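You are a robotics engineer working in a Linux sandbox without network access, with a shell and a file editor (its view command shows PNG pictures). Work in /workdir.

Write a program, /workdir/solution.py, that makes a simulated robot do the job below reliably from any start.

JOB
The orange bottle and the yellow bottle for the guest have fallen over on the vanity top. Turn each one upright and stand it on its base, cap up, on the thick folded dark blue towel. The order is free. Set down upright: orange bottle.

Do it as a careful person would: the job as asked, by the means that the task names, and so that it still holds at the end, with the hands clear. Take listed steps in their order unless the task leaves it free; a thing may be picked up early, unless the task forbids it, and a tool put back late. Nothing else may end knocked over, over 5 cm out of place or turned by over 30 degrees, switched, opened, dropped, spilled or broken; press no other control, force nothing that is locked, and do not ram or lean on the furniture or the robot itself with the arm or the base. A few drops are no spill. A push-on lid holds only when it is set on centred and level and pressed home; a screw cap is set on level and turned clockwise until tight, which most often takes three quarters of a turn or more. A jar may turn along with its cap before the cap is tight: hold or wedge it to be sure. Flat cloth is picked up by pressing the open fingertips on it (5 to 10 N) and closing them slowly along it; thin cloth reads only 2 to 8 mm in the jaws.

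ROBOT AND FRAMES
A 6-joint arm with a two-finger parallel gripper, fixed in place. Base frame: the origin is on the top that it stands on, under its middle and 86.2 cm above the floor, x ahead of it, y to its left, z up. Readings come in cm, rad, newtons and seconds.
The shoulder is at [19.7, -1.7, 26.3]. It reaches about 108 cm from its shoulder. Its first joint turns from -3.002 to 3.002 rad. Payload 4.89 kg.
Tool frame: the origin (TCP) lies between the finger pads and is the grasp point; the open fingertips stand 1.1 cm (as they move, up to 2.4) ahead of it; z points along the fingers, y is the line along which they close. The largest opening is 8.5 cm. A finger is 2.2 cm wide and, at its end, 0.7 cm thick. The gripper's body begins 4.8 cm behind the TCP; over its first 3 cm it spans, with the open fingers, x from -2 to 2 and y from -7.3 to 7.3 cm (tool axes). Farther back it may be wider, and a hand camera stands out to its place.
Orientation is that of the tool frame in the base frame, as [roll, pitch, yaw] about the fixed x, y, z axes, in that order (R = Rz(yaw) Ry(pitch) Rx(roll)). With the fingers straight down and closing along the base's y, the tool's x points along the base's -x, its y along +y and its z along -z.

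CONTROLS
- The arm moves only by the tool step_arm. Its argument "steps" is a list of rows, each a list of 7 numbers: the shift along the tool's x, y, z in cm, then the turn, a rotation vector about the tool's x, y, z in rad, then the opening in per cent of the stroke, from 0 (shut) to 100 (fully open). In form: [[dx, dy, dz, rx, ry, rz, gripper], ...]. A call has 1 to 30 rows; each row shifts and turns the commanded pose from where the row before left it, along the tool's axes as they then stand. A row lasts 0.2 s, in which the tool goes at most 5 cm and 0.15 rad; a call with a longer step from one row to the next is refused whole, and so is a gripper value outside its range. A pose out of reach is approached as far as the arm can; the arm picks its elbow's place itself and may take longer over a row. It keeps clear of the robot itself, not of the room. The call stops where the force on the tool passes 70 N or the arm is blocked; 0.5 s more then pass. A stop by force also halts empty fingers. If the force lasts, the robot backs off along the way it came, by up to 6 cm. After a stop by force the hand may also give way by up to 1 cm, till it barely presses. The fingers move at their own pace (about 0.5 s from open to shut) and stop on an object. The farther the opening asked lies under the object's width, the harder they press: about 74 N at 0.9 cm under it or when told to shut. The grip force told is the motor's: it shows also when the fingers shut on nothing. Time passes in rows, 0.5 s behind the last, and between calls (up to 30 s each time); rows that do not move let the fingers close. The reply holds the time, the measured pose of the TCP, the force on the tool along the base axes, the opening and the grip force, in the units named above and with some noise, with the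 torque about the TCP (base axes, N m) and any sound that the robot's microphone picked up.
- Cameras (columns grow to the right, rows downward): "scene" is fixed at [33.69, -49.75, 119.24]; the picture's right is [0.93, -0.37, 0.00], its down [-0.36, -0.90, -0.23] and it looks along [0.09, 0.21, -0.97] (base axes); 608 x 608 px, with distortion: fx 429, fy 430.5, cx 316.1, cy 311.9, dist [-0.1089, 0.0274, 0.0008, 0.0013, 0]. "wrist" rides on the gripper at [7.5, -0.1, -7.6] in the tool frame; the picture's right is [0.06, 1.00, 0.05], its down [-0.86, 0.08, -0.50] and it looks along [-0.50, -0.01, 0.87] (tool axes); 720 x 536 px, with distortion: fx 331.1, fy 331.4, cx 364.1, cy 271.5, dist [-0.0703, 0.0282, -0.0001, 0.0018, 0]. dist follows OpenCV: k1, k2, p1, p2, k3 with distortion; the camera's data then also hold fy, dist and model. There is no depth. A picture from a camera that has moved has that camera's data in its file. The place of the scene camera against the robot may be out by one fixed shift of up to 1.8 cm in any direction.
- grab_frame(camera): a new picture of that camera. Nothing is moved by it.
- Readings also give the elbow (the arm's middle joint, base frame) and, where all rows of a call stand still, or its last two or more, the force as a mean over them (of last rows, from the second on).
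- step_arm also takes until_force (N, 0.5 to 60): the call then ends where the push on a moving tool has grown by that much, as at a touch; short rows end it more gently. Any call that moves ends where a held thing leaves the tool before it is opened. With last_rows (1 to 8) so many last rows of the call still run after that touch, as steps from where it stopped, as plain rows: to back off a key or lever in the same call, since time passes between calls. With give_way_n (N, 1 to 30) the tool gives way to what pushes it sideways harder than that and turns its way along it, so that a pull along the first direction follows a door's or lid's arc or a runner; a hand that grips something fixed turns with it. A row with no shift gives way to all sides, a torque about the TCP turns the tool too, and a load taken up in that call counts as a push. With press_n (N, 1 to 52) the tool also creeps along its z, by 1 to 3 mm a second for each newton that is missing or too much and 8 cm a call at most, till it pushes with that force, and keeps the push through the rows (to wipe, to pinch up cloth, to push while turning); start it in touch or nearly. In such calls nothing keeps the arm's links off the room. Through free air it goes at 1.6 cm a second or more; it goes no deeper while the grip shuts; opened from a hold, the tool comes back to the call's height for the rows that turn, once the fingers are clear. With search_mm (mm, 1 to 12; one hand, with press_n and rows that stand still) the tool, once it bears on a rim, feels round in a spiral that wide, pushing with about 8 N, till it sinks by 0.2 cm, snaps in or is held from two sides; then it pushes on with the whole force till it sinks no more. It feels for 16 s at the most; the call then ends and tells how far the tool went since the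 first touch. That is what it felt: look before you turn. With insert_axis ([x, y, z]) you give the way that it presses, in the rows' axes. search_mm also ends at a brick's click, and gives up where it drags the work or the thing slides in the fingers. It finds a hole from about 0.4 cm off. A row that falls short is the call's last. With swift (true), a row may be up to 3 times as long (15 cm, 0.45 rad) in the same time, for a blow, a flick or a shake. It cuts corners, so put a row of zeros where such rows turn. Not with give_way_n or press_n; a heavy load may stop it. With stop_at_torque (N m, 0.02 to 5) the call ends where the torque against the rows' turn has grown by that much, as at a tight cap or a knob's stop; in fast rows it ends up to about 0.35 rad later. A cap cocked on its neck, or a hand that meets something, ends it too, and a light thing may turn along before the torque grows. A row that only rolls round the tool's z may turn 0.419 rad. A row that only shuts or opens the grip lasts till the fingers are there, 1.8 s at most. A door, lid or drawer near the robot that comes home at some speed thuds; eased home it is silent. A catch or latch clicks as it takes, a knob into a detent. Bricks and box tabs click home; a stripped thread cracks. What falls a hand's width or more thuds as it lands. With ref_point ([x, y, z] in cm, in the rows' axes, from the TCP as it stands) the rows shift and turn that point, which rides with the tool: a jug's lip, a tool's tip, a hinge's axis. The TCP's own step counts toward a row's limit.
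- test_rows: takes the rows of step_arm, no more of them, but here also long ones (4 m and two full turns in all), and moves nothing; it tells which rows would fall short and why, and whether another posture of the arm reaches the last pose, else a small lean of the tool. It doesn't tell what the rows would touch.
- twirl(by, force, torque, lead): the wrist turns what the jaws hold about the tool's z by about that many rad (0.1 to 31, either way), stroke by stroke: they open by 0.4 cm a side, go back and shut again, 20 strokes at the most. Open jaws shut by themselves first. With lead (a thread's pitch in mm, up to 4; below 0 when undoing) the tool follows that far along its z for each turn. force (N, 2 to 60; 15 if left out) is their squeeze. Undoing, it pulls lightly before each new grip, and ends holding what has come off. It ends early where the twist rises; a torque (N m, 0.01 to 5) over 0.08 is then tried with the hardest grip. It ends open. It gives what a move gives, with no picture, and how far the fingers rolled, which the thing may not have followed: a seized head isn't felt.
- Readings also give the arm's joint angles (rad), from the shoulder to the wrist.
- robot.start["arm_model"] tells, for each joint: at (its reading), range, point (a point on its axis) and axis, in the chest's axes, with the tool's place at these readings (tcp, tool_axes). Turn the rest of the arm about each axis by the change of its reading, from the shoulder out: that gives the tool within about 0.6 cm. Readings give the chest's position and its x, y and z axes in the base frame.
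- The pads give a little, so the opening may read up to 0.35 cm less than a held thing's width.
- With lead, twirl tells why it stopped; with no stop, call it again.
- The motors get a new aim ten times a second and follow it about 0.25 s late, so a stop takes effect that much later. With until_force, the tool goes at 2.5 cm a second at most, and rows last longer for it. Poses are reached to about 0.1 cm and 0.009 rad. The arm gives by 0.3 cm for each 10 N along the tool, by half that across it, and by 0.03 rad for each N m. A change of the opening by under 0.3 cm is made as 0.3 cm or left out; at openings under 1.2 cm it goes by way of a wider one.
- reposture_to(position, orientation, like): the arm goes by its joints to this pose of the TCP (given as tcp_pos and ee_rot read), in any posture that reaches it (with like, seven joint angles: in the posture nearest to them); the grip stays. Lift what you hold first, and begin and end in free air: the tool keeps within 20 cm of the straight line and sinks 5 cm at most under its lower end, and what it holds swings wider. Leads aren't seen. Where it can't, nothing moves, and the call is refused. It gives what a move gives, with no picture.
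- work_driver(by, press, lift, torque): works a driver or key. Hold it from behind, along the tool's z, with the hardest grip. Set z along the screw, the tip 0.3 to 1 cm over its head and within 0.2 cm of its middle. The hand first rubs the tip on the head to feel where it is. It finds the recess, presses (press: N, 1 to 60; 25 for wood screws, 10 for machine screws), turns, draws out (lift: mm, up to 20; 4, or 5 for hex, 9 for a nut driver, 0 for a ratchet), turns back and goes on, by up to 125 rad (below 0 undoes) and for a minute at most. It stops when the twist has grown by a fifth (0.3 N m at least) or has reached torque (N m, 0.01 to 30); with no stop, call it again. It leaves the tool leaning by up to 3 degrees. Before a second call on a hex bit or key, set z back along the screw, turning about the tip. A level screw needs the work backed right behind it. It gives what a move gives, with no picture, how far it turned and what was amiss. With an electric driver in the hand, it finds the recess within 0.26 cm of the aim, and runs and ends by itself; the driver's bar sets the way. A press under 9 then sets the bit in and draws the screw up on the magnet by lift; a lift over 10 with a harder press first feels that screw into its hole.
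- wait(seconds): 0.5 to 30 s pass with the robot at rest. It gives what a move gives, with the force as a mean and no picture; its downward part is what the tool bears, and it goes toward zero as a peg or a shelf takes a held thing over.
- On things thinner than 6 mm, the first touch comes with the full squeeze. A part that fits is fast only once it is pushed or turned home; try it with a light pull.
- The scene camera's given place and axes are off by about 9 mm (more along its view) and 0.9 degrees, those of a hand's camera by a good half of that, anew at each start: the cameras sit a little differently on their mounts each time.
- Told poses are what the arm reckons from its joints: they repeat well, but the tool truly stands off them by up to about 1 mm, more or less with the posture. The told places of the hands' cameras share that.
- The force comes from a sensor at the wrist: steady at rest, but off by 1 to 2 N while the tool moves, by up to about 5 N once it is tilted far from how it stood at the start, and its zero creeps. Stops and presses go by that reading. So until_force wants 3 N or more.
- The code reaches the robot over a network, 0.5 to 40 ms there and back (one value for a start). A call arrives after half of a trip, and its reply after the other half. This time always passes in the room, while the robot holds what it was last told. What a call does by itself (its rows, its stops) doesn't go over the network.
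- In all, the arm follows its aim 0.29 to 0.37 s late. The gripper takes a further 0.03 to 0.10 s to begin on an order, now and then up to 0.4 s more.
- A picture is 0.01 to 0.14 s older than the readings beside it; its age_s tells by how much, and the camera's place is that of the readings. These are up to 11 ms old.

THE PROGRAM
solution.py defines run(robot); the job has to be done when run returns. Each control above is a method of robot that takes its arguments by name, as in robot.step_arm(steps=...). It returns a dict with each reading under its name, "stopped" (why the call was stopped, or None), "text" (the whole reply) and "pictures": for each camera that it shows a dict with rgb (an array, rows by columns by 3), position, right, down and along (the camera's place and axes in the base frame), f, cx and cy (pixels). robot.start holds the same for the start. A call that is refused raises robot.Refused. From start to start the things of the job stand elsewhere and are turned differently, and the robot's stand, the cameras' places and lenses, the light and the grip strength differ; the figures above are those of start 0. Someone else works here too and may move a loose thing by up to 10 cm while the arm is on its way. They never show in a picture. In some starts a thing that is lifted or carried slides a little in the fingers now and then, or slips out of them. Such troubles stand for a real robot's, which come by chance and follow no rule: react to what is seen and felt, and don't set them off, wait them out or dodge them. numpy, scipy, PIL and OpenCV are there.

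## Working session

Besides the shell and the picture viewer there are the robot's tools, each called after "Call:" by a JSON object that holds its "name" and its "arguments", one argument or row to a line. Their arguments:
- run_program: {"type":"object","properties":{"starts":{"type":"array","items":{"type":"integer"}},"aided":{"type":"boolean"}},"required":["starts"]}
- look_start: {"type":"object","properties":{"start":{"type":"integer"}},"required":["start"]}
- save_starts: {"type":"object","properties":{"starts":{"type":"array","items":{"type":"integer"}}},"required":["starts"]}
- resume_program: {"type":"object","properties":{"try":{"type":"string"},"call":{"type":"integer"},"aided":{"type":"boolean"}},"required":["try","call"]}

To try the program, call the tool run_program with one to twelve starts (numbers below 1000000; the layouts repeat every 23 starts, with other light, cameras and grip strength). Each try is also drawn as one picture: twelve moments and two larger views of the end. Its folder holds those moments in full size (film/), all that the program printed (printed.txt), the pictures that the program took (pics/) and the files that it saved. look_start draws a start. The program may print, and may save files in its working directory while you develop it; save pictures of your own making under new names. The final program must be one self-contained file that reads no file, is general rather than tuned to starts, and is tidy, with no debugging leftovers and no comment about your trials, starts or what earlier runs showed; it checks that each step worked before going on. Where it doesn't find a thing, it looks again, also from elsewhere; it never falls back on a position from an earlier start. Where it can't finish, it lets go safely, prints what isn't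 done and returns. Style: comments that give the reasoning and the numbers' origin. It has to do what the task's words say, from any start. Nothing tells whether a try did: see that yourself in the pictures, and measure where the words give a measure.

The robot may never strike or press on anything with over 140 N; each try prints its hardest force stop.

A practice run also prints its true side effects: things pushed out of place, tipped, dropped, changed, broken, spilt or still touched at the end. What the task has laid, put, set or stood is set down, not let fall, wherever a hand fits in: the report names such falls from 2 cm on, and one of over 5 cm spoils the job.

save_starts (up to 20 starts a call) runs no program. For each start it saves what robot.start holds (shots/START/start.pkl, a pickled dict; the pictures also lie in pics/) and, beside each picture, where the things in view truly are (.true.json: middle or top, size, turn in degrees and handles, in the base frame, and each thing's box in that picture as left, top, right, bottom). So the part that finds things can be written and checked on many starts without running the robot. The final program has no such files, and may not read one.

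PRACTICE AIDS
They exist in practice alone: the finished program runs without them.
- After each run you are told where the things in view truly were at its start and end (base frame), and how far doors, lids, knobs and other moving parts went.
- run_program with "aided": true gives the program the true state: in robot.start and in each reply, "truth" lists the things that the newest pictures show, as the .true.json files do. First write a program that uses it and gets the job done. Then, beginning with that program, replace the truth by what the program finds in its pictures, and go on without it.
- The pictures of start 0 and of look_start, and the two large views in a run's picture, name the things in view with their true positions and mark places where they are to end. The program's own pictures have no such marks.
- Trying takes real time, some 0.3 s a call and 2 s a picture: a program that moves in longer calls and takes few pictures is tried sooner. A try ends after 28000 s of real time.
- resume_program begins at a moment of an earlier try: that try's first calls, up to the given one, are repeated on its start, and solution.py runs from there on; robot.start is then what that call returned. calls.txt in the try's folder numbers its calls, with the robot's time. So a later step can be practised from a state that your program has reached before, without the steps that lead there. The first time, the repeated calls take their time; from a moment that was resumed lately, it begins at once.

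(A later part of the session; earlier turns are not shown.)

```bash
cd /workdir && wc -l src/*.py && cat src/g_job.py
```

```text
  163 src/a_geo.py
  239 src/b_view.py
  305 src/c_bottle.py
  240 src/d_room.py
  274 src/e_plan.py
   85 src/f_arm.py
  434 src/g_job.py
 1740 total


# --------------------------------------------------------------------- job

SHAPES = (YELLOW, ORANGE)  # the broader one first: its flat face finds the surer rest against the other
PRESS = 8.0  # this much more than a bottle's weight packs the soft towel into a seat
UPRIGHT = 14 * DEG  # with more lean a bottle's weight is no longer over its foot: it has fallen
MOST_MOVES = 16  # the job takes three; the rest are for mishaps


def other(shape):
    return YELLOW if shape is ORANGE else ORANGE


class Load:
    """The bottle in the jaws."""

    def __init__(self, bottle, view, width):
        self.bottle, self.width = bottle, width
        self.trace = bottle.traced(view)
        self.hold = self.first_hold = bottle.pose.inverse() @ view.tool  # the tool's pose in the bottle's frame
        self.hanging = bottle.lean < UPRIGHT
        self.weight = 3.0  # a usual weight, until it has been lifted

    def held_by(self, tool):
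        return self.bottle.at(tool @ self.hold.inverse())

    def track(self, view):
        """Note how the bottle sits now. It slides downward, and turns between the pads unless it hangs plumb."""
        tool = view.tool
        first, last = (tool @ hold.inverse() for hold in (self.first_hold, self.hold))
        guesses = [first, last] + [last.shifted(-drop * UP) for drop in (1.5, 3.0, 4.5)]
        spread = [0.05, 0.4, 1.0, 0.01, 0.005, 0.02, 1e-4]
        if not self.hanging:
            guesses += [tool @ Pose(np.zeros(3), turn([0, way, 0])) @ self.hold.inverse() for way in (0.25, -0.25)]
            spread[1:4] = 1.0, 0.5, 0.15
        fits = [self.trace.at(guess).fitted([view], spread, axes_from(guess.R[:, 2], tool.R[:, 1]), (1.0,) + FINE)
                for guess in guesses]
        # Edges shift a little with the light, so a change has to fit clearly better than none.
        handicaps = [0, 0.05, 0.15, 0.15] + [0.25] * (len(fits) - 2)
        options = [self.trace.at(first), self.trace.at(last)] + fits
        scores = [option.match([view], 0.15) - handicap for option, handicap in zip(options, handicaps)]
        pose = options[np.argmax(scores)].pose
        if self.hanging and max(scores) < 0.15:  # it has slid so far that its cap hides the edges
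            pose = first.shifted(-4.5 * first.R[:, 2])
        self.hold = pose.inverse() @ tool


class Job:
    def __init__(self, robot):
        self.arm = Arm(robot)
        self.room = Room(self.arm.overview(), self.arm.told_camera)
        self.calibrated = False
        self.sights = {}  # for each shape, the views in which it was last found
        self.missed = {}  # for each shape that a look did not find, the bottle as it was expected
        self.blocked = []  # tool poses at which the hand met something
        self.load = None

    # Moving and looking

    def go(self, path, pace, **guard):
        """Follow a path, at whose end the hand has to arrive."""
        stopped = self.arm.follow(path, pace, **guard)
        distance, angle = self.arm.pose.off(path[-1])
        if stopped or distance > 1.0 or angle > 4 * DEG:
            self.check_grip()
            self.blocked.append(self.arm.pose)
            raise Trouble(f"the hand ended {distance:.1f} cm short of its goal ({stopped or 'not stopped'})")

    def slide(self, goal, pace, **guard):
        self.go(line(self.arm.pose, goal), pace, **guard)

    def travel(self, goal):
        """Go round everything to a pose: briskly through free air, slowly and feeling where it gets tight."""
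        load = (self.load.bottle, self.load.hold) if self.load else ()
        found = route(self.room, self.arm.pose, goal, self.arm.width, *load)
        if not found:
            raise Trouble("there is no clear way for the hand")
        path, crowding = found
        tight = ndimage.maximum_filter1d(crowding, 5)[1:] > 0.3
        cuts = [0, *np.nonzero(np.diff(tight))[0] + 1, len(tight)]
        for begin, end in zip(cuts, cuts[1:]):
            if tight[begin]:
                self.go(path[begin:end + 1], 1.0, until_force=15)
            else:
                self.go(path[begin:end + 1], 3.0 if load else 4.5)
        self.arm.rest()

    def watch(self, eye, target, twist=0.0):
        with contextlib.suppress(Trouble):  # a picture from as far as the hand got will do
            self.travel(watch_pose(self.room, eye, target, twist))
        return self.arm.look()

    def survey(self, offset):
        """Look over the whole top within reach, and map it."""
        room, arm = self.room, self.arm
        # The camera zigzags, so that no straight edge runs along all of its steps, and the hand twists.
        zigzag = np.array([0, -7, 7, 0, -7, 7, 0, -7, 7, -1]) + offset
        twists = (0.8, 0.5, 0.1, -0.3, -0.6, -0.6, -0.3, 0.1, 0.3, 0.0)
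        stops = [([26 + 58 * part, 12 + 12 * part + aside, 52], [14 + 84 * part, 24 + 8 * part, 10 * part], twist)
                 for part, aside, twist in zip(np.linspace(0, 1, len(zigzag)), zigzag, twists)]
        views = [self.watch(room.at(eye), room.at(target), twist) for eye, target, twist in reversed(stops)]
        if not self.calibrated:
            arm.seat, self.calibrated = calibrate(views), True
            room.camera = arm.told_camera @ arm.seat
            for view in views:
                view.pose = view.told @ arm.seat
        room.take_in(surface_points(views))
        self.study(views, (-8, 122), (-6, room.MIRROR))

    def look_round(self, place):
        """Look at what is near a place, from four sides."""
        target = level(place) + UP * np.clip(place[2], 8, 16)
        sides = np.arctan2(*(place - HUB)[1::-1]) + np.array([-125, -45, 45, 125]) * DEG
        eyes = target + 22 * heading(sides) + 30 * UP
        if np.linalg.norm(eyes[-1] - self.arm.pose.p) < np.linalg.norm(eyes[0] - self.arm.pose.p):
            eyes = eyes[::-1]
        views = [self.watch(eye, target) for eye in eyes]
        x, y, _ = self.room.local(place)
        self.study(views, (x - 26, x + 26), (max(y - 26, -6), min(y + 26, self.room.MIRROR)))

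    def study(self, views, along, across):
        """Find bottles and towel in this part of the top; a bottle that was there and is not found counts as missing."""
        room = self.room

        def cells(step, heights):
            return room.at(grid_of(np.arange(*along, step), np.arange(*across, step), room.table + np.array(heights)))

        def covered(place, margin):
            x, y, _ = room.local(place)
            return along[0] + margin < x < along[1] - margin and across[0] < y < across[1] - margin

        for shape in SHAPES:
            if shape not in room.bottles or covered(room.bottles[shape].middle, 8):
                known = self.missed[shape] = room.bottles.pop(shape, self.missed.get(shape))
                bottle = known and known.confirmed(room.sights_of(known, views))
                bottle = bottle or find_bottle(shape, views, cells(1.5, np.arange(1, 32, 1.5)))
                if bottle:
                    room.bottles[shape], self.sights[shape] = bottle, room.sights_of(bottle, views)
        views = [view.without(room.bottles.values()) for view in views]
        if room.towel is None or covered(room.towel.pose.p, 16):
            room.towel = find_towel(views, cells(0.5, [Towel.THICKNESS / 2])[:, :, 0]) or room.towel
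        room.map()
        room.map_bare(views, cells(0.5, [0.0])[:, :, 0])

    def stands(self, shape):
        """Whether this bottle was last seen upright on the towel."""
        bottle, towel = self.room.bottles.get(shape), self.room.towel
        return bool(bottle and towel and bottle.lean < UPRIGHT and towel.inside(bottle.pose.p) > 1.5
                    and bottle.pose.p[2] < towel.pose.p[2] + 1)

    # Taking a bottle

    def choose(self, bottle, plans):
        """The best of these grips and standing poses for which the robot confirms the whole way."""
        def cost(plan):
            offsets = [pose.off(met) for pose in (plan[1].take, plan[2] @ plan[1].hold) for met in self.blocked]
            return plan[0] + 0.7 * sum(distance < STAND_OFF and angle < 8 * DEG for distance, angle in offsets)

        for _, grip, stand in sorted(plans, key=cost)[:40]:
            down = stand @ grip.hold
            there = route(self.room, self.arm.pose, grip.take.backed(STAND_OFF), OPEN)
            carry = route(self.room, grip.take.shifted(LIFT * UP), arrival(down), grip.width, bottle, grip.hold)
            if there and carry and self.arm.can_follow(Pose.join(
                    [there[0][10::10], grip.take, carry[0][::5], down.shifted(-UP), down.backed(STAND_OFF)])):
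                return grip, stand
        raise Trouble(f"no way was found to move the {bottle.shape.colour} bottle")

    def confirm(self, bottle):
        """The bottle as a new, close picture and the earlier ones show it; it has to be where it was."""
        view = self.arm.look()
        views = [view] + self.sights[bottle.shape]
        seen = bottle.fitted(views, NEAR)
        if seen.gap_to(bottle) > 2.0 or seen.match([view]) < FAIR_MATCH:
            raise Trouble(f"the {bottle.shape.colour} bottle is not where it was")
        self.room.bottles[bottle.shape], self.sights[bottle.shape] = seen, views
        return seen

    def take(self, bottle, grip):
        """Grip the bottle and lift it."""
        arm = self.arm
        self.travel(grip.take.backed(STAND_OFF))
        seen = self.confirm(bottle)
        change = seen.pose @ bottle.pose.inverse()
        place = change.apply(grip.take.p)
        place[2] = max(place[2], min(grip.take.p[2] - 0.2, self.room.table + 3))
        take = Pose(place, turn(UP * turn_vector(change.R)) @ grip.take.R)
        before = take.backed(STAND_OFF - 1)
        self.go(Pose.join([line(arm.pose, before), line(before, take)]), 0.5, until_force=7)
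        empty = arm.rest()
        load = self.load = self.close_on(seen)
        self.slide(take.shifted(LIFT * UP), 1.2)
        load.weight = max(empty - arm.rest(), 1.5)  # the sensor is good to about 1 N
        self.check_hold()
        # A hold that has given so much would not last. But only the flat top is safe to put a bottle back on.
        perched = load.hanging and seen.pose.p[2] > self.room.table + 1.5
        if load.hold.off(load.first_hold)[0] > (2.0 if load.hanging else 1.2) and not perched:
            self.lower(take.shifted(-UP), arm.rest())
            self.open_up()
            raise Trouble(f"the {bottle.shape.colour} bottle slid in the fingers and was put back")

    def close_on(self, bottle):
        """Shut the jaws on a bottle, which they centre and turn square."""
        arm = self.arm
        arm.grip(0)
        tool, pose = arm.pose, bottle.pose
        if bottle.lean < 3 * DEG:  # it stands on a flat foot, straighter than pictures can tell
            pose = Pose(bottle.middle - 0.5 * bottle.length * UP, axes_from(UP, pose.R[:, 0]))
        height = pose.inverse().apply(tool.p)[2]
        across = pose.R.T @ tool.R[:, 1]
        k = np.abs(across[:2]).argmax()
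        width = 2 * bottle.length * bottle.shape.section(height / bottle.length)[k]
        if not -0.8 < arm.width - width < 1.2:  # it reads wider while the bottle sits askew
            raise Trouble(f"the jaws shut to {arm.width:.1f} cm on a bottle of {width:.1f} cm")
        R = turn(turn_between(np.sign(across[k]) * pose.R[:, k], tool.R[:, 1])) @ pose.R
        gripped = tool.apply(tool.inverse().apply(pose.apply(height * UP)) * [1, 0, 1])
        return Load(bottle.at(Pose(gripped - height * R[:, 2], R)), arm.look(), arm.width)

    def check_grip(self):
        if self.load and self.arm.width < 0.8 * self.load.width:
            self.arm.rest()  # for the jaws to shut, if they are empty
        if self.load and self.arm.width < 0.4:
            load, self.load = self.load, None
            self.room.bottles[load.bottle.shape] = load.held_by(self.arm.pose)
            raise Trouble(f"the {load.bottle.shape.colour} bottle has slipped out of the fingers")

    def check_hold(self):
        """Make sure that the bottle is still held, and note how it sits in the fingers."""
        self.check_grip()
        self.load.track(self.arm.look())

    # Standing it up

    def carry(self, stand, over):
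        """Bring the held bottle to a pose over the one in which it is to stand, however it slides in the fingers."""
        load = self.load
        self.travel(arrival(stand @ load.hold))
        self.check_hold()
        for _ in range(3):
            self.slide(over @ load.hold, 1.0, until_force=15)
            self.arm.rest()
            self.check_hold()
            if load.held_by(self.arm.pose).gap_to(load.bottle.at(over)) < 0.5:
                break

    def withdraw(self, bottle):
        """Draw the open hand away from a bottle."""
        self.room.bottles[bottle.shape], self.sights[bottle.shape] = bottle, []
        self.go(reachable(line(self.arm.pose, self.arm.pose.backed(STAND_OFF))), 1.2)
        self.arm.grip(OPEN)

    def lower(self, goal, free, pace=0.12):
        """Go toward this pose until something bears the bottle, and tell whether it does; free is the force before."""
        arm, weight = self.arm, self.load.weight
        for _ in range(3):  # the force wavers in motion, so a stop is checked at rest
            stopped = arm.follow(reachable(line(arm.pose, goal)), pace, until_force=weight + 3)
            borne = arm.rest() - free > 0.5 * weight + 1
            self.check_grip()
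            if borne or not stopped:
                break
        return borne

    def open_up(self):
        """Let go of a bottle on something hard: a little at first, for it to settle between the fingers."""
        self.load = None
        for opening in (self.arm.width + 0.5, self.arm.width + 1.5, OPEN):
            self.arm.grip(opening)

    def set_on_top(self, stand):
        """Stand the held bottle on the hard top."""
        arm, load = self.arm, self.load
        self.carry(stand, stand.shifted(HOVER * UP))
        free = arm.rest()
        if not (self.lower(stand.shifted(1.5 * UP) @ load.hold, free, 0.5)
                or self.lower(stand.shifted(-5 * UP) @ load.hold, free)):
            raise Trouble("the bottle did not come down on the top")
        foot = load.held_by(arm.pose).pose
        self.open_up()
        bottle = load.bottle.at(Pose([*foot.p[:2], stand.p[2]], axes_from(UP, foot.R[:, 0])))
        self.withdraw(bottle)
        self.confirm(bottle)

    def seat(self, way_down):
        """Press the bottle into the towel along these poses, then ease off until the towel bears just its weight."""
        arm, load, room = self.arm, self.load, self.room
        free = arm.rest()
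        way_down = Pose.join([way_down, way_down[-1].shifted(-5 * UP)])
        arm.follow(Pose.join([arm.pose, way_down @ load.hold]), 0.4, until_force=load.weight + PRESS)
        push = arm.rest() - free
        self.check_hold()
        if push < 1.5 or load.held_by(arm.pose).pose.p[2] > room.towel.pose.p[2] + 1:
            self.blocked.append(arm.pose)
            raise Trouble("the bottle did not come down on the towel")
        for _ in range(8):
            if abs(push - load.weight) < 0.4:
                break
            # The push doubles with each 0.35 cm or so.
            ease = np.clip(0.5 * np.log(max(push, 0.5) / load.weight), -0.3, 0.7)
            self.slide(arm.pose.shifted(ease * UP), 0.2)
            push = arm.rest() - free

    def let_go(self, bottle, steadying, palm_step):
        """Ease fingers and palm off a seated bottle by small steps, from the pose in which they steady it.

        On the soft towel a bottle topples if it is let go at once, but it stays once it has come to rest.
        If it follows the hand instead, it is set right again.
        """
        arm, width = self.arm, max(self.arm.width, self.load.width)
        self.load = None
        away = -unit(level(steadying.R[:, 2]))
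        for _ in range(4):
            arm.grip(width + 0.4)
            arm.follow(line(arm.pose, steadying), 0.2, until_force=6)
            for k, wider in enumerate((0.75, 1.1), 1):
                arm.follow(line(arm.pose, steadying.shifted(k * palm_step * away)), 0.03)
                arm.rest(1.5)
                arm.grip(width + wider)
            arm.rest(1.5)
            trace, before = bottle.traced(arm.look(), 0.8), arm.pose
            arm.grip(width + 2.1)
            arm.follow(line(before, before.shifted(0.8 * away)), 0.05)
            arm.rest(1.5)
            view = arm.look()
            # At the hand's height it has stayed, or has followed either finger, the palm, or both.
            moves = [back * away + aside * before.R[:, 1] for back in (0, 0.8) for aside in (0, 0.5, -0.5)]
            stayed, *followed = [trace.at(trace.pose.shifted(move)).match([view], 0.15) for move in moves]
            if stayed > max(followed) - 0.1:
                break
        arm.grip(roomy(width))
        self.withdraw(bottle)

    def stand_on_top(self, shape):
        bottle = self.room.bottles[shape]
        grip, stand = self.choose(bottle, plans_for_top(self.room, bottle, grips_for(self.room, bottle)))
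        self.take(bottle, grip)
        self.set_on_top(stand)

    def stand_first(self, shape):
        bottle = self.room.bottles[shape]
        second = self.room.bottles.get(other(shape), bottle)
        grip, stand = self.choose(bottle, plans_for_first(self.room, bottle, second))
        self.take(bottle, grip)
        over = stand.shifted((SINK + HOVER) * UP)
        self.carry(stand, over)
        self.seat(line(over, stand))
        self.let_go(self.load.held_by(self.arm.pose), self.arm.pose, 0.0)
        self.look_round(self.room.bottles[shape].middle)

    def stand_second(self, shape):
        bottle, first = self.room.bottles[shape], self.room.bottles[other(shape)]
        grip, stand = self.choose(bottle, plans_for_second(self.room, bottle, first))
        self.take(bottle, grip)
        bottle = self.load.bottle
        way_down = Pose.join([beside(first, bottle, stand.R, rise) for rise in np.linspace(SINK + HOVER, 0, 9)])
        stand = way_down[-1]
        self.carry(stand, way_down[0])
        self.seat(way_down)
        # The palm takes the first bottle's thrust, and rights it a little, till both have settled.
        nudge = (palm_gaps(bottle, grip.hold) + NUDGE) * unit(level(grip.hold.R[:, 2]))
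        self.let_go(bottle.at(stand), stand @ grip.hold.shifted(nudge), 0.15)
        self.look_round((first.middle + self.room.bottles[shape].middle) / 2)

    # Deciding what to do next

    def next_move(self):
        """The move that the bottles call for as they were last seen, and the bottle to be moved; None if there is none."""
        room = self.room
        done = [shape for shape in SHAPES if self.stands(shape)]
        left = [shape for shape in SHAPES if shape in room.bottles and shape not in done]
        if not left or room.towel is None:
            return None
        if done and room.towel.inside(room.bottles[left[0]].points()).max() > -1.0:
            return self.stand_on_top, done[0]  # alone, it would topple as the other is taken off the towel
        for shape in left:
            if room.bottles[shape].lean > UPRIGHT:
                return self.stand_on_top, shape
        if not done:
            return self.stand_first, left[0]
        if not plans_for_second(room, room.bottles[left[0]], room.bottles[done[0]]):
            return self.stand_first, done[0]
        return self.stand_second, left[0]

    def put_down(self):
        """Be rid of the held bottle: stand it on the bare top, or else lower it till something bears it."""
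        arm, load = self.arm, self.load
        arm.follow(reachable(line(arm.pose, arm.pose.shifted(LIFT * UP))), 0.5, until_force=15)
        grip = Grip(0.0, arm.pose, load.hold, load.width)
        for _, _, stand in plans_for_top(self.room, load.held_by(arm.pose), [grip])[::4]:
            if self.load:
                with contextlib.suppress(Trouble):
                    self.set_on_top(stand)
        if self.load:
            self.lower(arm.pose.shifted((self.room.table - arm.pose.p[2]) * UP), arm.rest(), 0.4)
            self.room.bottles[load.bottle.shape] = load.held_by(arm.pose)
            self.open_up()

    def recover(self, shape):
        """Get the hand free, and look for the bottle that it was after."""
        arm, room = self.arm, self.room
        if self.load:
            with contextlib.suppress(Trouble):
                self.put_down()
        bottle = room.bottles[shape]
        arm.grip(OPEN)
        if np.linalg.norm(arm.pose.p - bottle.middle) < 0.6 * bottle.length:
            arm.follow(reachable(line(arm.pose, arm.pose.backed(STAND_OFF))), 1.0, until_force=15)
        self.look_round(bottle.middle)

    def do(self):
        """Work until both bottles are seen to stand on the towel; gives the last trouble met."""
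        room, trouble = self.room, None
        for _ in range(MOST_MOVES):
            for offset in (0.0, 6.0, -5.0):  # each further survey looks from other places
                if room.towel is None or len(room.bottles) < len(SHAPES):
                    self.survey(offset)
            step = self.next_move()
            if step is None:
                break
            move, shape = step
            try:
                move(shape)
            except Trouble as error:
                trouble = error
                self.recover(shape)
        return trouble


def run(robot):
    job = Job(robot)
    trouble = job.do()
    for shape in SHAPES:
        if not job.stands(shape):
            why = trouble if shape in job.room.bottles and job.room.towel else "it or the towel was not found"
            print(f"Not done: the {shape.colour} bottle was not seen to stand on the towel ({why}).")
```

```bash
cd /workdir && cat src/e_plan.py
```

```text
# ---------------------------------------------------------------- planning

STAND_OFF = 8.0  # the hand comes and goes along its z by this much, which frees the fingers from a bottle
LIFT = 4.0  # a bottle goes straight up by this much before it is carried off
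HOVER = 6.5  # and arrives this far over its place, which allows for a slide of 4 cm in the fingers
SINK = 2.6  # how far a bottle sinks into the towel by its weight, as measured by touch
LEAN = 5 * DEG  # the first bottle is stood with this much lean, so that it can only settle against the second
NUDGE = 0.3  # the second is then tipped toward it by this much at the shoulder, so that they share the lean


@dataclass
class Grip:
    cost: float
    take: Pose  # the tool's pose for gripping
    hold: Pose  # the tool's pose in the bottle's frame once the jaws have squared it
    width: float


def roomy(width):
    """The opening at which the fingers pass a bottle of this width freely."""
    return min(OPEN, width + 3.0)


def strain(q):
    """A cost for joints near the end of their range, which would leave no room for corrections."""
    spare = np.minimum(q - JOINT_LOW, JOINT_HIGH - q)
    return (np.maximum(1 - spare / 0.3, 0) ** 2).sum(1)


def pose_costs(room, stages, bottle=None):
    """For alternatives that each pass through these stages (poses, opening, hold): their cost, infinite if out of reach."""
    joints = [joints_for(poses, 0.04) for poses, _, _ in stages]
    sound = np.all([np.abs(q - joints[0]).max(1) < 1.0 for q in joints], axis=0)
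    costs = np.full(len(sound), np.inf)
    if sound.any():
        costs[sound] = np.max([room.crowding(q[sound], width, bottle, hold) + strain(q[sound])
                               for q, (_, width, hold) in zip(joints, stages)], axis=0)
    return costs


def watch_pose(room, eye, target, twist=0.0):
    """A tool pose from which the hand camera sees the target, as near to this eye and twist as it can be."""
    easy = room.at([50, 18, 55])
    poses, costs = [], []
    for pull, more in itertools.product(np.linspace(0, 1, 15), (0, 0.4, -0.4, 0.8, -0.8)):
        place = eye + pull * (easy - eye)
        out = unit(level(place - HUB))
        R = turn(turn_between(-UP, unit(target - place))) @ axes_from(-UP, turn(UP * (twist + more)) @ np.cross(UP, out))
        poses.append(Pose(place, R @ turn([-8 * DEG, 0, 0])))  # aimed low, as the fingers hide the picture's foot
        costs.append(2 * pull + 0.5 * abs(more))
    tools = Pose.join(poses) @ room.camera.inverse()
    return tools[np.argmin(costs + 3 * pose_costs(room, [(tools, OPEN, None)]))]


def holds_for(bottle, face, tilt, height, short, camera):
    """The tool's poses in a bottle's frame, for arrays of these choices.

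    The hand comes from one of the four sides (0 and 2: it then grips the flat
    faces), tilted toward the cap, at a height on the bottle, stopping a little
    short of its axis, with the camera toward the cap (1) or the foot (-1).
    """
    toward, cos, sin = heading(face * 90 * DEG), np.cos(tilt)[:, None], np.sin(tilt)[:, None]
    z, x = -cos * toward - sin * UP, camera[:, None] * (cos * UP - sin * toward)
    return Pose(np.outer(height * bottle.length, UP) + short[:, None] * toward, np.stack([x, np.cross(z, x), z], -1))


def palm_gaps(bottle, holds):
    """For tool poses in a bottle's frame, its gap to the palm, which is 4 wide and begins 4.8 behind the TCP."""
    points = holds.inverse().apply(bottle.shape.rings[:, ::12].reshape(-1, 3) * bottle.length)
    return np.where(np.abs(points[..., 0]) < 2, points[..., 2], np.inf).min(-1) + 4.8


def grips_for(room, bottle, faces=(0, 1, 2, 3)):
    """The best few ways to grip a bottle by its body, as it lies or stands."""
    lying = bottle.lean > 45 * DEG
    frame = bottle.pose
    if lying:  # a slight roll is left to the jaws, so that both fingertips stay off the table
        up = frame.R.T @ UP
        roll = (np.arctan2(up[1], up[0]) + 45 * DEG) % (90 * DEG) - 45 * DEG
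        frame = frame @ Pose(np.zeros(3), turn(UP * np.clip(roll, -12 * DEG, 12 * DEG)))
    heights = (0.42, 0.48, 0.54, 0.6, 0.76) if lying else (0.56, 0.62, 0.67, 0.72)
    face, tilt, height, short, camera = grid_of(faces, np.arange(0, 56, 5) * DEG, heights,
                                                np.arange(-0.8, 1.7, 0.4), (1, -1)).reshape(-1, 5).T
    holds = holds_for(bottle, face, tilt, height, short, camera)
    broad = face % 2 == 1
    widths = 2 * bottle.length * np.where(broad, *bottle.shape.section(height).T[:2])
    palm = palm_gaps(bottle, holds)
    rest = ball_gaps(placed(holds, hand_balls(room.camera, OPEN)[FINGER_BALLS + PALM_BALLS:]), bottle.balls())
    costs = tightness(rest, 1.0) + 2 * np.maximum(widths - 7.0, 0)
    if lying:  # near its centre of mass
        costs += 6 * (height - 0.42) ** 2 + 3 * broad * (height - 0.4) + 0.2 * short ** 2 + tightness(palm, 1.3)
    else:  # by its flat faces, high enough to hang plumb, deep in the hand, and so that the camera sees past the cap
        costs += 30 * (height - 0.67) ** 2 + broad + 0.12 * (short + 0.8) ** 2 + 0.5 * (camera < 0) + 2 * tilt ** 2
    usable = np.nonzero((palm > 0.4) & (rest > 0.2) & (widths < OPEN - 0.35))[0]

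    # Where the wrist cannot meet the bottle squarely, the hand comes askew and the jaws turn the bottle.
    k, skew = (a.ravel() for a in np.meshgrid(usable, np.array([0, 6, -6, 12, -12, 24, -24, 36, -36]) * DEG))
    square = frame @ holds[k]
    takes = Pose(square.p, turn(np.outer(skew, UP)) @ square.R)
    costs = costs[k] + (np.abs(skew) / (14 * DEG if lying else 22 * DEG)) ** 1.5
    tips = (takes.p + finger_tip(widths[k])[:, None] * takes.R[:, :, 2])[:, 2]
    tips -= 1.1 * np.abs(takes.R[:, 2, 0]) + (widths[k] / 2 + 0.7) * np.abs(takes.R[:, 2, 1])
    costs += tightness(tips - room.table, 0.7)
    sound = (costs < 6) & (takes.R[:, 2, 2] < (-0.5 if lying else 0.1))
    k, takes, costs = k[sound], takes[sound], costs[sound]
    if not len(k):
        return []
    costs += pose_costs(room, [(poses, OPEN, None) for poses in
                               (takes, takes.backed(STAND_OFF), takes.shifted(LIFT * UP))], bottle)
    grips = {}
    for i in np.argsort(costs)[:np.isfinite(costs).sum()]:
        kind = face[k[i]], round(tilt[k[i]] / DEG) // 10, camera[k[i]]
        if kind not in grips and len(grips) < 10:
            grips[kind] = Grip(costs[i], takes[i], holds[k[i]], widths[k[i]])
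    return list(grips.values())


def arrival(tools):
    """Where the hand ends its way with a bottle that it is to set down at these tool poses: higher, and a little short."""
    return tools.shifted((SINK + HOVER) * UP - 4 * unit(level(tools.R[..., 2])))


def stand_costs(room, bottle, grip, stands):
    """What it costs to bring the gripped bottle to each of these standing poses, and to leave it there."""
    tools = stands @ grip.hold
    return pose_costs(room, [(tools.shifted(-UP), roomy(grip.width), None), (arrival(tools), grip.width, grip.hold),
                             (tools.backed(STAND_OFF), roomy(grip.width), None)], bottle)


def plate_costs(room, bottle, stands):
    """A cost for standing a bottle close to the robot's plate, which may reach out over the towel."""
    return 3 * tightness(box_gaps(placed(stands, bottle.balls()), *room.STAND[0]) - 0.5, 1.5)


def ranked(room, bottle, options):
    """From (grip, standing poses, further costs), the (cost, grip, standing pose) within reach, the best first."""
    plans = []
    for grip, stands, costs in options:
        costs = costs + grip.cost + stand_costs(room, bottle, grip, stands) + plate_costs(room, bottle, stands)
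        plans += [(costs[k], grip, stands[k]) for k in np.argsort(costs)[:12] if np.isfinite(costs[k])]
    return sorted(plans, key=lambda plan: plan[0])


def plans_for_top(room, bottle, grips):
    """Ways to stand a bottle on the bare top nearby, turned so that it can then be taken by its flat faces."""
    spots, free = room.bare[:, :3], room.bare[:, 3]
    spot_costs = tightness(free - 3.5, 3.0) + 0.01 * np.linalg.norm(level(spots - bottle.on_axis(0.42)), axis=1)
    spot_costs += 0.03 * np.maximum(np.abs(np.linalg.norm(level(spots - HUB), axis=1) - 55) - 15, 0)  # easy reach
    spot_costs += tightness(-room.towel.inside(spots) - 4, 4.0)
    for other in room.bottles.values():
        spot_costs += (other.shape is not bottle.shape) * tightness(np.linalg.norm(level(spots - other.middle), axis=1) - 10, 6.0)
    chosen = []
    for k in np.argsort(spot_costs):
        if len(chosen) < 8 and np.all(np.linalg.norm(spots[chosen] - spots[k], axis=1) > 5):
            chosen.append(k)
    yaws = turn(np.outer(np.arange(0, 360, 12) * DEG, UP))
    stands = Pose.join([Pose(spots[chosen, None], yaws)])
    next_holds = holds_for(bottle, *grid_of((0, 2), [5 * DEG], [0.67], [-0.8], [1]).reshape(-1, 5).T)
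    next_costs = np.min([pose_costs(room, [(stands @ hold, OPEN, None), ((stands @ hold).backed(STAND_OFF), OPEN, None)],
                                    bottle) for hold in next_holds], axis=0)
    return ranked(room, bottle, [(grip, stands, np.repeat(spot_costs[chosen], len(yaws)) + next_costs) for grip in grips])


def facing(grip, ways):
    """The axes of an upright bottle for which the gripping hand is on the side of each of these headings."""
    return turn(np.outer(ways - np.arctan2(*-grip.hold.R[1::-1, 2]), UP))


def leaning_side(bottle):
    """The level direction of the flat face toward which a standing bottle leans."""
    side = unit(level(bottle.pose.R[:, 1]))
    return side if side @ bottle.axis > 0 else -side


def plans_for_second(room, bottle, first):
    """Ways to stand a bottle with its narrow edge under the first one's lean, the hand on its far side."""
    side = leaning_side(first)
    if side @ first.axis < 2 * DEG:  # it might as well topple the other way
        return []
    askew = np.arange(-24, 25, 8) * DEG
    options = []
    for grip in grips_for(room, bottle, (0, 2)):
        stands = Pose.join([beside(first, bottle, R) for R in facing(grip, np.arctan2(side[1], side[0]) + askew)])
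        options.append((grip, stands, (askew / (25 * DEG)) ** 2 + tightness(room.towel.inside(stands.p) - 3, 2.0)))
    return [plan for plan in ranked(room, bottle, options) if room.towel.inside(plan[2].p) > 2.5]


def plans_for_first(room, bottle, second):
    """Ways to stand the first bottle on the towel, leaning toward a place to which the second can be brought."""
    grips, second_grips = grips_for(room, bottle, (0, 2)), grips_for(room, second, (0, 2))
    if not second_grips:
        return []
    u, v, way = grid_of(np.arange(-6, 7, 1.5), np.arange(-4.5, 5, 1.5), np.arange(0, 360, 12) * DEG).reshape(-1, 3).T
    middles = room.towel.pose.apply(np.column_stack([u, v, -SINK + 0 * u]))
    apart = (0.12 * bottle.length + 0.2 * second.length + 1) * heading(way)  # half a thickness, half a width, the lean
    feet, second_feet = middles - apart / 2, middles + apart / 2
    leaning = turn(LEAN * np.cross(UP, heading(way)))
    costs = 3 * tightness(room.towel.inside(feet) - 3, 5.0) + 3 * tightness(room.towel.inside(second_feet) - 3, 5.0)
    costs += plate_costs(room, second, Pose(second_feet, turn(np.outer(way, UP))))
    crosswise = Pose(feet, leaning @ turn(np.outer(way + 90 * DEG, UP)))
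    best = np.argsort(costs + plate_costs(room, bottle, crosswise))[:500]
    way, feet, second_feet, leaning, costs = (a[best] for a in (way, feet, second_feet, leaning, costs))
    then = copy.copy(room)
    then.bottles = {}
    costs += np.min([grip.cost + stand_costs(then, second, grip, Pose(second_feet, facing(grip, way)))
                     for grip in second_grips], axis=0)
    return ranked(room, bottle, [(grip, Pose(feet, leaning @ facing(grip, way + hand)), costs)
                                 for grip in grips for hand in (90 * DEG, -90 * DEG)])


def beside(first, bottle, axes, rise=0.0):
    """The pose with these axes in which a bottle just clears the leaning first one, its foot higher by rise."""
    side = leaning_side(first)
    own, theirs = bottle.at(Pose(np.zeros(3), axes)).points(), first.points() - first.pose.p
    own_heights, their_heights = own[:, :, 2].mean(1) + rise, theirs[:, :, 2].mean(1)
    lid = 0.4 * (their_heights > 0.9 * first.length)  # the lid's hinge and thumb tab stand out
    distance = ((theirs @ side).max(1) + lid
                + np.interp(their_heights, own_heights, (own @ -side).max(1), left=-9, right=-9)).max()
    # Its edge is to meet the middle of the first one's shoulder.
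    ring = own[len(own) // 2]
    aside = level(first.on_axis(0.6) - first.pose.p - ring[np.argmin(ring @ side)])
    # The gap closes as its foot meets the towel, which then begins to give under the first bottle.
    gap = np.interp(rise, (0, SINK + 1, SINK + HOVER), (-0.1, 0.15, 0.8))
    return Pose(first.pose.p + rise * UP + aside + (distance + gap - aside @ side) * side, axes)


def line(start, goal, ease=np.linspace(0, 1, 21)[:, None]):
    return Pose(start.p + ease * (goal.p - start.p), start.R @ turn(ease * turn_vector(start.R.T @ goal.R)))


def reachable(path):
    """As much of a path as the arm can follow."""
    return path[np.minimum(np.arange(len(path)), np.isfinite(joints_for(path[1:])[:, 0]).cumprod().sum())]


def route(room, start, goal, width, bottle=None, hold=None):
    """The best of several arched paths between two tool poses, with its crowding; None if all would touch something.

    The tool goes straight and turns either way round, or goes as the joints take it.
    """
    t = np.linspace(0, 1, 81)[:, None]
    ease = 3 * t ** 2 - 2 * t ** 3
    spare = np.minimum(0.5 * t - 0.15, 0)  # the arm may begin at the very end of its reach
    ends = joints_for(Pose.join([start, goal]), spare[[0, -1]])
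    if np.isnan(ends).any():
        return None
    pointer = UP if hold is None else hold.R.T @ UP  # what is tipped no more than needed: the bottle, or the tool
    swing = turn_between(start.R @ pointer, goal.R @ pointer)
    twist = turn_vector(start.R.T @ turn(-swing) @ goal.R) @ pointer
    ways = [Pose(start.p + ease * (goal.p - start.p), turn(ease * swing) @ start.R @ turn(ease * angle * pointer))
            for angle in (twist, twist - np.copysign(2 * np.pi, twist))]
    ways.append(poses_at(ends[0] + ease * (ends[1] - ends[0])))
    least, best = np.inf, None
    for way, arch, aside in itertools.product(ways, (0, 7, 14, 22, 32, 44), (0, 16, -16)):
        path = way.shifted(3 * t * (1 - t) * arch * UP + 3 * ease * (1 - ease) * aside * room.vanity.R[:, 1])
        q = joints_for(path, spare)
        steps = np.abs(np.diff(q, axis=0)).max(1)
        cost = 0.006 * (arch + abs(aside)) + 0.05 * steps.sum()
        if not (steps.max() < 0.25 and cost < least):
            continue
        crowding = room.crowding(q, width, bottle, hold)
        # However tight the ends are, the path has to leave that behind within a few centimetres.
        near_ends = np.maximum(1 - cdist(path.p, path.p[[0, -1]]) / 6, 0)
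        excess = (crowding - (near_ends * crowding[[0, -1]]).max(1)).max()
        cost += 2 * excess + 2 * crowding.mean() + 0.3 * strain(q).max()
        if hold is not None:  # should the bottle slip, it is to land on the top, not on the floor
            cost += 0.05 * np.maximum(10 - room.local(path.p)[:, 1], 0).mean()
            leans = np.arccos(np.clip((path.R @ pointer)[:, 2], -1, 1))
            cost += leans.max() - leans[[0, -1]].max()
        if cost < least and excess < 2.5:
            least, best = cost, (path, crowding)
    return best
```

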